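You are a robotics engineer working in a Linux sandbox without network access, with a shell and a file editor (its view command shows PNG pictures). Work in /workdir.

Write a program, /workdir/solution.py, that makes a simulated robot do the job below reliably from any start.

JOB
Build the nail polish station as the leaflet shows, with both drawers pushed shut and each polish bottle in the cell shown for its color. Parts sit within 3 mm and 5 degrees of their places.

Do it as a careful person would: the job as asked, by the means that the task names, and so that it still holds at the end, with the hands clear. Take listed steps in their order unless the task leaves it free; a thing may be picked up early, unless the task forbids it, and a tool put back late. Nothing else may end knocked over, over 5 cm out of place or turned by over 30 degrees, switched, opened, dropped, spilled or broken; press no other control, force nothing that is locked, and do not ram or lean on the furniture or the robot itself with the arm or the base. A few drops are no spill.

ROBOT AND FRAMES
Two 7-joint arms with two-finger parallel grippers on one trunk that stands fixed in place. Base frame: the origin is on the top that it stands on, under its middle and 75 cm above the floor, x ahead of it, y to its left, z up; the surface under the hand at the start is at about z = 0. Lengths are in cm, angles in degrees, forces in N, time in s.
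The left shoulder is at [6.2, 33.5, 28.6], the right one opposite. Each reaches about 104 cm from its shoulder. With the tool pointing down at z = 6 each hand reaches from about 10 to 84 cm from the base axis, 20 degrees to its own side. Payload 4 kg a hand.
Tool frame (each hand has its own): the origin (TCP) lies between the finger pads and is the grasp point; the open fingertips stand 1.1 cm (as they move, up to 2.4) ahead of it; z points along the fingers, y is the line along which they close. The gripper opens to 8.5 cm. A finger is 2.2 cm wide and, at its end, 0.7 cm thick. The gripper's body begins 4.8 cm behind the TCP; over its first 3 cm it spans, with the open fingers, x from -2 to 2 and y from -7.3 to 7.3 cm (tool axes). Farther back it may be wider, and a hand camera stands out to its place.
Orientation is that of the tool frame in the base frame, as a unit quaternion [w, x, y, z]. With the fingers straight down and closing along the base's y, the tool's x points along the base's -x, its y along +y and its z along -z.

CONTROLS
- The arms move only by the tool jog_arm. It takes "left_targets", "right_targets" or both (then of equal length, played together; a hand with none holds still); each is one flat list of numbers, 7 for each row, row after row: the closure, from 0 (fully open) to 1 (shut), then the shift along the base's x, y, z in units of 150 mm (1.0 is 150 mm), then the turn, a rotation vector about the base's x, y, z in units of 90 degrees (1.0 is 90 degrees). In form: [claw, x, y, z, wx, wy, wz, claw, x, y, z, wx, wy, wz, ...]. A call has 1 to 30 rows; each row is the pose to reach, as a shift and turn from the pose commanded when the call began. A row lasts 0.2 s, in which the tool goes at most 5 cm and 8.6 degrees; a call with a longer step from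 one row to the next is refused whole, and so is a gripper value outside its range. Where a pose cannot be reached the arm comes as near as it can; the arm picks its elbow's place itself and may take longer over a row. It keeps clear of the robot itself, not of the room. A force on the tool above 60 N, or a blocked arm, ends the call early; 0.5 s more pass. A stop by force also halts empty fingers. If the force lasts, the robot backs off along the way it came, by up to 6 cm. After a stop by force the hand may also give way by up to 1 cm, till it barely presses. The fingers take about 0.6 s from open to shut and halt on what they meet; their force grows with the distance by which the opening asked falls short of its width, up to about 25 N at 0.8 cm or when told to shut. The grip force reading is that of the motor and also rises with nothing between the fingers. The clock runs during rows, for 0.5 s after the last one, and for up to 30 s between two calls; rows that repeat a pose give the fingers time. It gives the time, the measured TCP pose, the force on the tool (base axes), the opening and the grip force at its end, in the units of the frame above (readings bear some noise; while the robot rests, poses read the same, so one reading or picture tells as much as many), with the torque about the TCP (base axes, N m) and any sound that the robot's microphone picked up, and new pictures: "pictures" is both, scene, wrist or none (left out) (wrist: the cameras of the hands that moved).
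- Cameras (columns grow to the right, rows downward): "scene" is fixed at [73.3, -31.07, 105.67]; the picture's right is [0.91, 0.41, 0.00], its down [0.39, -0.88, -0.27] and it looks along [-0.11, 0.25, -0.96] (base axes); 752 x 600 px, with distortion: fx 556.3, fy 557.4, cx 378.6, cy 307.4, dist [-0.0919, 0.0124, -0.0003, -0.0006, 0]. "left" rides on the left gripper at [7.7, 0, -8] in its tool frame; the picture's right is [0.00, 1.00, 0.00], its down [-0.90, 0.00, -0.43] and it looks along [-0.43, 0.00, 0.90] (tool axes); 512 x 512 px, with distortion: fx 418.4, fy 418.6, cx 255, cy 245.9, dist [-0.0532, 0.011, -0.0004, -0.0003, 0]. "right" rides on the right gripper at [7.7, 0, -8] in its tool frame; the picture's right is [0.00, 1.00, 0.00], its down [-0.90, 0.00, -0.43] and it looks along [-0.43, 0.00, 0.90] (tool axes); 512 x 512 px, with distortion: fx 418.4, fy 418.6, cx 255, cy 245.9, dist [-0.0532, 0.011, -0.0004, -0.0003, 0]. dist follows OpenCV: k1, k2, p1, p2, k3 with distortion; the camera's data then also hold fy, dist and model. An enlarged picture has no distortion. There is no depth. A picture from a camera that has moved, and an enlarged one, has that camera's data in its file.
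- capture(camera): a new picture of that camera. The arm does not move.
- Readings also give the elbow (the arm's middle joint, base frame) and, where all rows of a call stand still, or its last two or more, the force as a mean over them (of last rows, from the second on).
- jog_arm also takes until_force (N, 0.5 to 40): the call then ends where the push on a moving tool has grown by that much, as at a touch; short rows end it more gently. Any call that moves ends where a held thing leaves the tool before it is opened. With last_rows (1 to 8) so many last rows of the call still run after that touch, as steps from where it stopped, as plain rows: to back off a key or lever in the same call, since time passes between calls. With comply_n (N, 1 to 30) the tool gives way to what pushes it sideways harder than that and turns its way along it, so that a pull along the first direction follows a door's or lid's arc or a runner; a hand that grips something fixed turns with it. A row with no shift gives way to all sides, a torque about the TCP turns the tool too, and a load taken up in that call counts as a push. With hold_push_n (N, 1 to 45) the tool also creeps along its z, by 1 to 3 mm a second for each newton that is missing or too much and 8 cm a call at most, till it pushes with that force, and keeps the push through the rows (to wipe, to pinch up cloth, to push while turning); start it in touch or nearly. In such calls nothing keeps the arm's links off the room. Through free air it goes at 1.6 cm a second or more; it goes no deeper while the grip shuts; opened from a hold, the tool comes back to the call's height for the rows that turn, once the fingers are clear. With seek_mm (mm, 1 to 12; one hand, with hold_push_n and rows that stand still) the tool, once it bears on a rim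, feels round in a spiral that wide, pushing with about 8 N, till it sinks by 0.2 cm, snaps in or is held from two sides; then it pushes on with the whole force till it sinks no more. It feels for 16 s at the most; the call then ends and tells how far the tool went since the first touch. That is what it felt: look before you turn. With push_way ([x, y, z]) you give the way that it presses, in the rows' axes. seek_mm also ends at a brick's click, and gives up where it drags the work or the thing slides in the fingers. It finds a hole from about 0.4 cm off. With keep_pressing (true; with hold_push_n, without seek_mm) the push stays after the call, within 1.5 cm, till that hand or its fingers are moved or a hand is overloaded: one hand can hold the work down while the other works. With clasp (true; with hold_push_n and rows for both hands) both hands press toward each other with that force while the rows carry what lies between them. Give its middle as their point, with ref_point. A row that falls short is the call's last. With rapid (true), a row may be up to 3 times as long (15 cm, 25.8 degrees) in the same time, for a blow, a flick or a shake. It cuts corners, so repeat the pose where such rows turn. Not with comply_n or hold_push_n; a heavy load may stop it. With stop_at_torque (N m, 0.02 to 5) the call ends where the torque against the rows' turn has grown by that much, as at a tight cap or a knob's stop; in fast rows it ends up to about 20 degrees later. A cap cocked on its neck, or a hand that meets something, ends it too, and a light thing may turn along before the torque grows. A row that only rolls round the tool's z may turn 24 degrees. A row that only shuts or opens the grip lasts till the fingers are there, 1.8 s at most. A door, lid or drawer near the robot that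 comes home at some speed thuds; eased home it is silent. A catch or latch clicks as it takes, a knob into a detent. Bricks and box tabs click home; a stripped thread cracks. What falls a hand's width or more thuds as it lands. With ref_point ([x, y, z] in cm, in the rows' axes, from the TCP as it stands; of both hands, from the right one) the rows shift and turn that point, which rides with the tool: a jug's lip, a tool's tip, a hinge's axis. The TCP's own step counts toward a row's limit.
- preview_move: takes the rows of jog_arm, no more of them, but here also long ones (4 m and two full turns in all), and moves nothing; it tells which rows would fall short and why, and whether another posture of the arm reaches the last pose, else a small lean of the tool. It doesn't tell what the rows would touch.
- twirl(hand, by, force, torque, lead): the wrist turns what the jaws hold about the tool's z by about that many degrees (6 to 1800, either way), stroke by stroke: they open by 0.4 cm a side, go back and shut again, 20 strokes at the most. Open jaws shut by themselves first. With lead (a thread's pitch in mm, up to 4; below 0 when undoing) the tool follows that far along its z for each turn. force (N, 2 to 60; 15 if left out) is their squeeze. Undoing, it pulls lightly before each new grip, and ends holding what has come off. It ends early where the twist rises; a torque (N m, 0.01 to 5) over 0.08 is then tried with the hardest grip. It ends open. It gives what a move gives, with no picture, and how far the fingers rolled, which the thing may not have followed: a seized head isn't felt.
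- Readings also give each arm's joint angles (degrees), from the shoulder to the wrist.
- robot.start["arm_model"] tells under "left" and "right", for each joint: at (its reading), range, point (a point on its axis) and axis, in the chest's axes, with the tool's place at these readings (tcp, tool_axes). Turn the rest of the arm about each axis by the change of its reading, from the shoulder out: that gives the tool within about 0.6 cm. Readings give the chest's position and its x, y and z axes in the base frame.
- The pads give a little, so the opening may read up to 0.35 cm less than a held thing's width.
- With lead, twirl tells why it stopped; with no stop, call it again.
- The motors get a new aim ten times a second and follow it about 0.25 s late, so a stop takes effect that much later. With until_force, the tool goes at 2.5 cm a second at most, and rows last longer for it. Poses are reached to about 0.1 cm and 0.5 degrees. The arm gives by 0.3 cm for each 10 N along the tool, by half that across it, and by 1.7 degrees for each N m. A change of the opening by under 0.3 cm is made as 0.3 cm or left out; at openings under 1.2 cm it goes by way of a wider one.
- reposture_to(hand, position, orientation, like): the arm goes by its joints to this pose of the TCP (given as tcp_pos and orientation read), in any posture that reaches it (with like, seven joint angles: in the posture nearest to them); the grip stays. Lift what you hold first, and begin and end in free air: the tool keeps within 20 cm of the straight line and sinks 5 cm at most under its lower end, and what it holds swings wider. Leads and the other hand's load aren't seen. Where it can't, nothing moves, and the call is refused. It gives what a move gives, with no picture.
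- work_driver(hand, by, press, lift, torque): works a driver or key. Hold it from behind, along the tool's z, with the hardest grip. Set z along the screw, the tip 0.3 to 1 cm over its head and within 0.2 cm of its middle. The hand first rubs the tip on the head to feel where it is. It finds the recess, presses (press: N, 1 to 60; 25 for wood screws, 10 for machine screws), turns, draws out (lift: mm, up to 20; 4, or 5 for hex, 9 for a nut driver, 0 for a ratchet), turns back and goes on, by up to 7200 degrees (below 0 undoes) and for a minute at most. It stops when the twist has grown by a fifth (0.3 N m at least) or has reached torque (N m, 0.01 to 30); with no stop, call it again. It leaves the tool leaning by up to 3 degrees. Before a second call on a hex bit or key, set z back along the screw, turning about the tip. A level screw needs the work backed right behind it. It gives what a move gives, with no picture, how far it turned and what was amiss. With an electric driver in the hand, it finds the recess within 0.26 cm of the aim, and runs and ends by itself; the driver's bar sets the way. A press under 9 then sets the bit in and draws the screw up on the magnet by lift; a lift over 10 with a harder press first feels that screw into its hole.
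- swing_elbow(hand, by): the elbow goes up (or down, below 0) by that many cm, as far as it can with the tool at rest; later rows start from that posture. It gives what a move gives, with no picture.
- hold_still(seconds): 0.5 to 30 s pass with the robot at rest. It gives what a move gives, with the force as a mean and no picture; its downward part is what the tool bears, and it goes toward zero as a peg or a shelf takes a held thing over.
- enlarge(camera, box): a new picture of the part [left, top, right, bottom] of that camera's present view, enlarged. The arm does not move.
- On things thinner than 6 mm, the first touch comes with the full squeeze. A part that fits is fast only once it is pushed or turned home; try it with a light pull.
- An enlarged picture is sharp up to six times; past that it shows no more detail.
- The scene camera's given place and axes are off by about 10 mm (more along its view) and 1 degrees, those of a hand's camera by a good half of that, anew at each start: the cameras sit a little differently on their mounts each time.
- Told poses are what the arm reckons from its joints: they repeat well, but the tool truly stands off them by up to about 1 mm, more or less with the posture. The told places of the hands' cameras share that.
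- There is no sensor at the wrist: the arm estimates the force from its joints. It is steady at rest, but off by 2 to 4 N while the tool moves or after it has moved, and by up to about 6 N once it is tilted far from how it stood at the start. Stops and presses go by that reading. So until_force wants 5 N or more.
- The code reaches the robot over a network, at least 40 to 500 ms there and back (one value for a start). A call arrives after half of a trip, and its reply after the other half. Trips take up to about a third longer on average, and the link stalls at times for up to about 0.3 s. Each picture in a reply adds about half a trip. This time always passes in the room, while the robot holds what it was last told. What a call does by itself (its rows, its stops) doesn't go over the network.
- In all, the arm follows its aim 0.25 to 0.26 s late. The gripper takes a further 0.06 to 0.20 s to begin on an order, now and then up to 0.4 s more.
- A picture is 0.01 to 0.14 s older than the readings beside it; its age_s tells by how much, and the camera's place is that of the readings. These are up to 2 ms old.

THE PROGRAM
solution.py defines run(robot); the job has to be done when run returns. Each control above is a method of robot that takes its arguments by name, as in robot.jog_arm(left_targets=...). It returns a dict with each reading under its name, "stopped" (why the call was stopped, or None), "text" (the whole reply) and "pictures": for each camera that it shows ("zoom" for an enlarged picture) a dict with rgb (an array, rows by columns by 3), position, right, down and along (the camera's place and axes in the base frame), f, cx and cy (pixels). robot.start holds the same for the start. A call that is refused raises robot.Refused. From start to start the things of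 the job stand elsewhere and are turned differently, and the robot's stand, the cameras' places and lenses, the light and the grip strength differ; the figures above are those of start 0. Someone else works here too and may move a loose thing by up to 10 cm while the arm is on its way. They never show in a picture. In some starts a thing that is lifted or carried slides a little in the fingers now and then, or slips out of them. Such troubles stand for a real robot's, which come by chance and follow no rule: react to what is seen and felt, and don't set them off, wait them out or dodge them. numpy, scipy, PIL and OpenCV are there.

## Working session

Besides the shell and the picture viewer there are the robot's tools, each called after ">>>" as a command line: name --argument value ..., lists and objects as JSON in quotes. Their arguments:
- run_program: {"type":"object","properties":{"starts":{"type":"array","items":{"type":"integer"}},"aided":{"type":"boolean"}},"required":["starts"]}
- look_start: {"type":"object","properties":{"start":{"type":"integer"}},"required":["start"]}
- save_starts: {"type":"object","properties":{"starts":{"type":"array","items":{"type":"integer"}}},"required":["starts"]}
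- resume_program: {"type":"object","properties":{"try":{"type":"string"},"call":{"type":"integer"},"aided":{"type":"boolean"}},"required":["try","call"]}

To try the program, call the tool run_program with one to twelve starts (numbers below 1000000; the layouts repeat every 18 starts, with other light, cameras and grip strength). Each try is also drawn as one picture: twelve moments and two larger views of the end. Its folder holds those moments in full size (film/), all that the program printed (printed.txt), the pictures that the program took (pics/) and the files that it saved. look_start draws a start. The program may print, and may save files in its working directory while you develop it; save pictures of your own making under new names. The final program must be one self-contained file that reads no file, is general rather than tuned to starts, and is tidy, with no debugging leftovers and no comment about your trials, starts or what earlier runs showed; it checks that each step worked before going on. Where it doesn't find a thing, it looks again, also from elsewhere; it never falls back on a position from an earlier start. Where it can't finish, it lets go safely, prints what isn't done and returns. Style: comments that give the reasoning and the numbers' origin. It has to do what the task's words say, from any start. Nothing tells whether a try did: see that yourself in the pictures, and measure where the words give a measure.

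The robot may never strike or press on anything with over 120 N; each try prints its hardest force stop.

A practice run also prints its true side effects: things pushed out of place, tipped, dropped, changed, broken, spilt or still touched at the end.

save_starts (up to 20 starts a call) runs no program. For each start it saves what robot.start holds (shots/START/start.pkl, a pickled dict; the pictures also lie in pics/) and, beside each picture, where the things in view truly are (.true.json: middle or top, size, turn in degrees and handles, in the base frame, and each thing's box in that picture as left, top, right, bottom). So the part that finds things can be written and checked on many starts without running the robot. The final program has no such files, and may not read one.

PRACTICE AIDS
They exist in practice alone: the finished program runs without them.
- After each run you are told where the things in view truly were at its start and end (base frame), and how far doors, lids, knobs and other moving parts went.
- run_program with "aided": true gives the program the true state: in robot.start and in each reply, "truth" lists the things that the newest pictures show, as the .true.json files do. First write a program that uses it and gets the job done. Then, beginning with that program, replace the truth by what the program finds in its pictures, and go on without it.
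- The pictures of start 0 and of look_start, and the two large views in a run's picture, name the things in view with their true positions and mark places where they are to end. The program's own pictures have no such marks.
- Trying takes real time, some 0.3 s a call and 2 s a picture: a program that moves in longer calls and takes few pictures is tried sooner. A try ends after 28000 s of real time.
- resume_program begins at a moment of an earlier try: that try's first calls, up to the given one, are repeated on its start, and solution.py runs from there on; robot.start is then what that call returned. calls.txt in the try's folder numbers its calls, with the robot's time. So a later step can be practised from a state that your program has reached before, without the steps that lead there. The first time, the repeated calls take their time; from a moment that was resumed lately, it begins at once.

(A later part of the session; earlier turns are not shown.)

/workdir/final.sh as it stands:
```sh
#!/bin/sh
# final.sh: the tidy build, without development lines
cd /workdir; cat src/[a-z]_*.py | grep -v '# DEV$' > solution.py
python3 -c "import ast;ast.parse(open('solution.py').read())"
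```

>>> run_program --starts '[5009,3047,2011,2045,3079,2016]'

```text
start 5009: the program ran to its end; ended at 123 s after 47 calls; force stops 0; side effects: none; picture: runs/056_start5009/film.png
truly, at the start (base frame, cm): station base middle [47.6, -3.5, 0.9], turned 91.0 degrees; short panel middle [51.8, -43.0, 3.1], turned 90.0 degrees; short panel middle [51.8, -35.0, 3.1], turned 90.0 degrees; short panel middle [51.8, -27.0, 3.1], turned 90.0 degrees; long panel middle [43.5, -33.0, 3.1], turned 90.0 degrees; bamboo tray middle [35.7, 32.4, 2.8], turned -102.0 degrees; small drawer middle [51.7, 17.0, 2.7], turned 90.0 degrees; small drawer middle [51.7, 29.0, 2.7], turned 90.0 degrees; long divider middle [39.5, -33.0, 1.9], turned 90.0 degrees; short divider middle [51.8, -39.0, 1.9], turned 90.0 degrees; short divider middle [51.8, -31.0, 1.9], turned 90.0 degrees; short divider middle [51.8, -23.0, 1.9], turned 90.0 degrees; polish bottle middle [61.2, -30.0, 4.8], turned 90.0 degrees; polish bottle middle [64.2, 32.6, 4.4], turned 94.0 degrees; polish bottle middle [59.0, 39.1, 3.6], turned 140.0 degrees; polish bottle middle [61.2, -42.0, 4.8], turned 90.0 degrees
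truly, at the end (base frame, cm): station base middle [47.6, -3.5, 0.9], turned 91.0 degrees; short panel middle [51.8, -43.0, 3.1], turned 90.0 degrees; short panel middle [51.8, -35.0, 3.1], turned 90.0 degrees; short panel middle [51.8, -27.0, 3.1], turned 90.0 degrees; long panel middle [43.5, -33.0, 3.1], turned 90.0 degrees; bamboo tray middle [35.7, 32.4, 2.8], turned -102.0 degrees; small drawer middle [51.7, 17.0, 2.7], turned 90.0 degrees; small drawer middle [51.7, 29.0, 2.7], turned 90.0 degrees; long divider middle [39.5, -33.0, 1.9], turned 90.0 degrees; short divider middle [51.8, -39.0, 1.9], turned 90.0 degrees; short divider middle [51.8, -31.0, 1.9], turned 90.0 degrees; short divider middle [51.8, -23.0, 1.9], turned 90.0 degrees; polish bottle middle [61.2, -30.0, 4.8], turned 90.0 degrees; polish bottle middle [64.2, 32.6, 4.4], turned 94.0 degrees; polish bottle middle [59.0, 39.1, 3.6], turned 140.0 degrees; polish bottle middle [61.2, -42.0, 4.8], turned 90.0 degrees
calls 46 basket [18.33 -54.22] holds []

start 3047: the program ran to its end; ended at 123 s after 45 calls; force stops 0; side effects: none; picture: runs/056_start3047/film.png
truly, at the start (base frame, cm): station base middle [47.6, -3.5, 0.9], turned 91.0 degrees; short panel middle [51.8, -43.0, 3.1], turned 90.0 degrees; short panel middle [51.8, -35.0, 3.1], turned 90.0 degrees; short panel middle [51.8, -27.0, 3.1], turned 90.0 degrees; long panel middle [43.5, -33.0, 3.1], turned 90.0 degrees; bamboo tray middle [35.7, 32.4, 2.8], turned -102.0 degrees; small drawer middle [51.7, 17.0, 2.7], turned 90.0 degrees; small drawer middle [51.7, 29.0, 2.7], turned 90.0 degrees; long divider middle [39.5, -33.0, 1.9], turned 90.0 degrees; short divider middle [51.8, -39.0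, 1.9], turned 90.0 degrees; short divider middle [51.8, -31.0, 1.9], turned 90.0 degrees; short divider middle [51.8, -23.0, 1.9], turned 90.0 degrees; polish bottle middle [61.2, -30.0, 4.8], turned 90.0 degrees; polish bottle middle [64.2, 32.6, 4.4], turned 94.0 degrees; polish bottle middle [59.0, 39.1, 3.6], turned 140.0 degrees; polish bottle middle [61.2, -42.0, 4.8], turned 90.0 degrees
truly, at the end (base frame, cm): station base middle [47.6, -3.5, 0.9], turned 91.0 degrees; short panel middle [51.8, -43.0, 3.1], turned 90.0 degrees; short panel middle [51.8, -35.0, 3.1], turned 90.0 degrees; short panel middle [51.8, -27.0, 3.1], turned 90.0 degrees; long panel middle [43.5, -33.0, 3.1], turned 90.0 degrees; bamboo tray middle [35.7, 32.4, 2.8], turned -102.0 degrees; small drawer middle [51.7, 17.0, 2.7], turned 90.0 degrees; small drawer middle [51.7, 29.0, 2.7], turned 90.0 degrees; long divider middle [39.5, -33.0, 1.9], turned 90.0 degrees; short divider middle [51.8, -39.0, 1.9], turned 90.0 degrees; short divider middle [51.8, -31.0, 1.9], turned 90.0 degrees; short divider middle [51.8, -23.0, 1.9], turned 90.0 degrees; polish bottle middle [61.2, -30.0, 4.8], turned 90.0 degrees; polish bottle middle [64.2, 32.6, 4.4], turned 94.0 degrees; polish bottle middle [59.0, 39.1, 3.6], turned 140.0 degrees; polish bottle middle [61.2, -42.0, 4.8], turned 90.0 degrees
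calls 44 basket None holds []

start 2011: the program ran to its end; ended at 135 s after 47 calls; force stops 0; side effects: none; picture: runs/056_start2011/film.png
truly, at the start (base frame, cm): station base middle [46.0, -5.4, 0.9], turned -24.0 degrees; short panel middle [51.8, -43.0, 3.1], turned 90.0 degrees; short panel middle [51.8, -35.0, 3.1], turned 90.0 degrees; short panel middle [51.8, -27.0, 3.1], turned 90.0 degrees; long panel middle [43.5, -33.0, 3.1], turned 90.0 degrees; bamboo tray middle [32.0, 29.3, 2.8], turned -177.0 degrees; small drawer middle [51.7, 17.0, 2.7], turned 90.0 degrees; small drawer middle [49.3, 33.5, 2.7], turned -91.0 degrees; long divider middle [39.5, -33.0, 1.9], turned 90.0 degrees; short divider middle [51.8, -39.0, 1.9], turned 90.0 degrees; short divider middle [51.8, -31.0, 1.9], turned 90.0 degrees; short divider middle [51.8, -23.0, 1.9], turned 90.0 degrees; polish bottle middle [61.2, -30.0, 4.8], turned 90.0 degrees; polish bottle middle [61.9, 40.6, 1.7], turned 1.0 degrees; polish bottle middle [63.1, 17.4, 4.4], turned 147.0 degrees; polish bottle middle [51.3, -52.5, 1.7], turned -1.0 degrees
truly, at the end (base frame, cm): station base middle [46.0, -5.4, 0.9], turned -24.0 degrees; short panel middle [51.8, -43.0, 3.1], turned 90.0 degrees; short panel middle [51.8, -35.0, 3.1], turned 90.0 degrees; short panel middle [51.8, -27.0, 3.1], turned 90.0 degrees; long panel middle [43.5, -33.0, 3.1], turned 90.0 degrees; bamboo tray middle [32.0, 29.3, 2.8], turned -177.0 degrees; small drawer middle [51.7, 17.0, 2.7], turned 90.0 degrees; small drawer middle [49.3, 33.5, 2.7], turned -91.0 degrees; long divider middle [39.5, -33.0, 1.9], turned 90.0 degrees; short divider middle [51.8, -39.0, 1.9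], turned 90.0 degrees; short divider middle [51.8, -31.0, 1.9], turned 90.0 degrees; short divider middle [51.8, -23.0, 1.9], turned 90.0 degrees; polish bottle middle [61.2, -30.0, 4.8], turned 90.0 degrees; polish bottle middle [61.9, 40.6, 1.7], turned 1.0 degrees; polish bottle middle [63.1, 17.4, 4.4], turned 147.0 degrees; polish bottle middle [51.3, -52.5, 1.7], turned -1.0 degrees
calls 46 basket [18.37 -54.33] holds []

start 2045: the program ran to its end; ended at 138 s after 48 calls; force stops 0; side effects: none; picture: runs/056_start2045/film.png
truly, at the start (base frame, cm): station base middle [44.7, 3.3, 0.9], turned -13.0 degrees; short panel middle [74.1, -22.1, 3.1], turned 135.0 degrees; short panel middle [68.4, -16.4, 3.1], turned 135.0 degrees; short panel middle [62.8, -10.7, 3.1], turned 135.0 degrees; long panel middle [61.2, -20.9, 3.1], turned 135.0 degrees; bamboo tray middle [17.8, 15.0, 2.8], turned 135.0 degrees; small drawer middle [31.6, 20.3, 2.7], turned 135.0 degrees; small drawer middle [23.1, 28.8, 2.7], turned 135.0 degrees; long divider middle [58.3, -23.7, 1.9], turned 135.0 degrees; short divider middle [71.3, -19.2, 1.9], turned 135.0 degrees; short divider middle [65.6, -13.6, 1.9], turned 135.0 degrees; short divider middle [60.0, -7.9, 1.9], turned 135.0 degrees; polish bottle middle [71.6, -6.2, 4.8], turned 135.0 degrees; polish bottle middle [27.9, 37.8, 4.4], turned 135.0 degrees; polish bottle middle [22.6, 42.7, 3.6], turned -109.0 degrees; polish bottle middle [82.5, -20.3, 3.6], turned -79.0 degrees
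truly, at the end (base frame, cm): station base middle [44.7, 3.3, 0.9], turned -13.0 degrees; short panel middle [74.1, -22.1, 3.1], turned 135.0 degrees; short panel middle [68.4, -16.4, 3.1], turned 135.0 degrees; short panel middle [62.8, -10.7, 3.1], turned 135.0 degrees; long panel middle [61.2, -20.9, 3.1], turned 135.0 degrees; bamboo tray middle [17.8, 15.0, 2.8], turned 135.0 degrees; small drawer middle [31.6, 20.3, 2.7], turned 135.0 degrees; small drawer middle [23.1, 28.8, 2.7], turned 135.0 degrees; long divider middle [58.3, -23.7, 1.9], turned 135.0 degrees; short divider middle [71.3, -19.2, 1.9], turned 135.0 degrees; short divider middle [65.6, -13.6, 1.9], turned 135.0 degrees; short divider middle [60.0, -7.9, 1.9], turned 135.0 degrees; polish bottle middle [71.6, -6.2, 4.8], turned 135.0 degrees; polish bottle middle [27.9, 37.8, 4.4], turned 135.0 degrees; polish bottle middle [22.6, 42.7, 3.6], turned -109.0 degrees; polish bottle middle [82.5, -20.3, 3.6], turned -79.0 degrees
calls 47 basket [57.28 -56.77] holds []

start 3079: the program ran to its end; ended at 126 s after 50 calls; force stops 0; side effects: none; picture: runs/056_start3079/film.png
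truly, at the start (base frame, cm): station base middle [48.9, -4.7, 0.9], turned 70.0 degrees; short panel middle [81.2, -29.1, 3.1], turned 135.0 degrees; short panel middle [75.5, -23.5, 3.1], turned 135.0 degrees; short panel middle [69.9, -17.8, 3.1], turned 135.0 degrees; long panel middle [68.2, -27.9, 3.1], turned 135.0 degrees; bamboo tray middle [24.7, 8.1, 2.8], turned 137.0 degrees; small drawer middle [38.4, 13.9, 2.7], turned 137.0 degrees; small drawer middle [29.6, 22.1, 2.7], turned 137.0 degrees; long divider middle [65.4, -30.8, 1.9], turned 135.0 degrees; short divider middle [78.3, -26.3, 1.9], turned 135.0 degrees; short divider middle [72.7, -20.6, 1.9], turned 135.0 degrees; short divider middle [67.0, -15.0, 1.9], turned 135.0 degrees; polish bottle middle [78.6, -13.3, 4.8], turned 135.0 degrees; polish bottle middle [36.4, 32.6, 4.4], turned -125.0 degrees; polish bottle middle [46.2, 20.0, 4.4], turned -32.0 degrees; polish bottle middle [81.4, -35.0, 3.6], turned 139.0 degrees
truly, at the end (base frame, cm): station base middle [48.9, -4.7, 0.9], turned 70.0 degrees; short panel middle [81.2, -29.1, 3.1], turned 135.0 degrees; short panel middle [75.5, -23.5, 3.1], turned 135.0 degrees; short panel middle [69.9, -17.8, 3.1], turned 135.0 degrees; long panel middle [68.2, -27.9, 3.1], turned 135.0 degrees; bamboo tray middle [24.7, 8.1, 2.8], turned 137.0 degrees; small drawer middle [38.4, 13.9, 2.7], turned 137.0 degrees; small drawer middle [29.6, 22.1, 2.7], turned 137.0 degrees; long divider middle [65.4, -30.8, 1.9], turned 135.0 degrees; short divider middle [78.3, -26.3, 1.9], turned 135.0 degrees; short divider middle [72.7, -20.6, 1.9], turned 135.0 degrees; short divider middle [67.0, -15.0, 1.9], turned 135.0 degrees; polish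 bottle middle [78.6, -13.3, 4.8], turned 135.0 degrees; polish bottle middle [36.4, 32.6, 4.4], turned -125.0 degrees; polish bottle middle [46.2, 20.0, 4.4], turned -32.0 degrees; polish bottle middle [81.4, -35.0, 3.6], turned 139.0 degrees
calls 49 basket [64.4 -61.67] holds []

start 2016: the program ran to its end; ended at 124 s after 48 calls; force stops 0; side effects: none; picture: runs/056_start2016/film.png
truly, at the start (base frame, cm): station base middle [51.5, -2.4, 0.9], turned -82.0 degrees; short panel middle [51.8, -43.0, 3.1], turned 90.0 degrees; short panel middle [51.8, -35.0, 3.1], turned 90.0 degrees; short panel middle [51.8, -27.0, 3.1], turned 90.0 degrees; long panel middle [43.5, -33.0, 3.1], turned 90.0 degrees; bamboo tray middle [38.2, 23.0, 2.8], turned 90.0 degrees; small drawer middle [51.7, 17.0, 2.7], turned 90.0 degrees; small drawer middle [53.0, 36.7, 2.6], turned 6.0 degrees; long divider middle [39.5, -33.0, 1.9], turned 90.0 degrees; short divider middle [51.8, -39.0, 1.9], turned 90.0 degrees; short divider middle [51.8, -31.0, 1.9], turned 90.0 degrees; short divider middle [51.8, -23.0, 1.9], turned 90.0 degrees; polish bottle middle [61.1, -27.3, 4.8], turned -125.0 degrees; polish bottle middle [61.5, 32.0, 4.4], turned 90.0 degrees; polish bottle middle [61.5, 20.0, 4.4], turned 90.0 degrees; polish bottle middle [52.8, -49.7, 3.6], turned -80.0 degrees
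truly, at the end (base frame, cm): station base middle [51.5, -2.4, 0.9], turned -82.0 degrees; short panel middle [51.8, -43.0, 3.1], turned 90.0 degrees; short panel middle [51.8, -35.0, 3.1], turned 90.0 degrees; short panel middle [51.8, -27.0, 3.1], turned 90.0 degrees; long panel middle [43.5, -33.0, 3.1], turned 90.0 degrees; bamboo tray middle [38.2, 23.0, 2.8], turned 90.0 degrees; small drawer middle [51.7, 17.0, 2.7], turned 90.0 degrees; small drawer middle [53.0, 36.7, 2.6], turned 6.0 degrees; long divider middle [39.5, -33.0, 1.9], turned 90.0 degrees; short divider middle [51.8, -39.0, 1.9], turned 90.0 degrees; short divider middle [51.8, -31.0, 1.9], turned 90.0 degrees; short divider middle [51.8, -23.0, 1.9], turned 90.0 degrees; polish bottle middle [61.1, -27.3, 4.8], turned -125.0 degrees; polish bottle middle [61.5, 32.0, 4.4], turned 90.0 degrees; polish bottle middle [61.5, 20.0, 4.4], turned 90.0 degrees; polish bottle middle [52.8, -49.7, 3.6], turned -80.0 degrees
calls 47 basket [18.2 -54.31] holds []
```

```bash
cd /workdir && ./final.sh && awk 'length>120' solution.py; python3 lint.py | grep -v "^unused\|^spacing"; wc -l solution.py; diff final_v1.py solution.py
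```

```text
2928 solution.py
1284a1285,1299
> def spot_towel(view):
>     """The middle of the largest orange patch that has white round it, as the towel has in the basket; or None."""
>     _, saturation, value = cv2.split(cv2.cvtColor(np.float32(view.smooth * view.cast), cv2.COLOR_RGB2HSV))
>     _, labels, sizes, centres = cv2.connectedComponentsWithStats(np.uint8(coloured(view, 'orange')))
>     for label in 1 + np.argsort(-sizes[1:, cv2.CC_STAT_AREA])[:8]:
>         patch, spot = labels == label, view.on_plane(centres[label], 5.0)
>         per_cm = view.focal[0] / apply(inverse(view.pose), spot)[2]
>         off = cv2.distanceTransform(np.uint8(~patch), cv2.DIST_L2, 3) / per_cm
>         white = (saturation < 0.3) & (value > 0.8 * np.median(value[patch]))
>         # A bottle covers 15 square cm. Round the towel 40 % or more is white, round the room's browns under 10.
>         if patch.sum() > 22 * per_cm ** 2 and white[(off > 1) & (off < 5)].mean() > 0.25:
>             return spot
>     return None
> 
> 
1615,1619c1630,1640
<         """The basket is white like much else, but the towel in it is the one large orange patch."""
<         _, _, sizes, centres = cv2.connectedComponentsWithStats(np.uint8(coloured(view, 'orange')))
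<         if len(sizes) > 1 and sizes[1:, cv2.CC_STAT_AREA].max() > 1200:     # about 40 square cm
<             x, y, _ = view.on_plane(centres[1 + sizes[1:, cv2.CC_STAT_AREA].argmax()], 5.0)
<             self.add('basket', BASKET, shift(x, y) @ turn('z', yaw_of(self.rack.pose)))
---
>         """The basket is only to be kept clear of. It stands square to the table, as the rack does."""
>         if (spot := spot_towel(view)) is None:
>             return
>         basket = self.add('basket', BASKET, shift(*spot[:2]) @ turn('z', yaw_of(self.rack.pose)))
>         # The picture's edge may cut off most of the towel, so a hand looks at all of it from above.
>         hand = self.hands[int(spot[1] < 0)]
>         if self.go_and_see(hand, self.viewpoints(hand, spot[None], (65, 80), (45,), ignore=[basket])):
>             whole = spot_towel(self.picture(hand))
>             if whole is not None and np.linalg.norm(whole - spot) < basket.radius:
>                 basket.pose = shift(*whole - spot) @ basket.pose
>         self.park(hand)
1737c1758,1760
<         allowed = ~cover(view, [thing for thing in self.things if thing.shape in (LEAFLET, BASKET)])
---
>         colour = bottle.name.split()[0]
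>         decoys = (LEAFLET, BASKET) if colour == 'orange' else (LEAFLET,)    # the leaflet shows all the colours
>         allowed = ~cover(view, [thing for thing in self.things if thing.shape in decoys])
1743c1766
<                    in spot_bottle(view, bottle.name.split()[0], self.floor_at, allowed) if overlap > 0.35]
---
>                    in spot_bottle(view, colour, self.floor_at, allowed) if overlap > 0.35]
```

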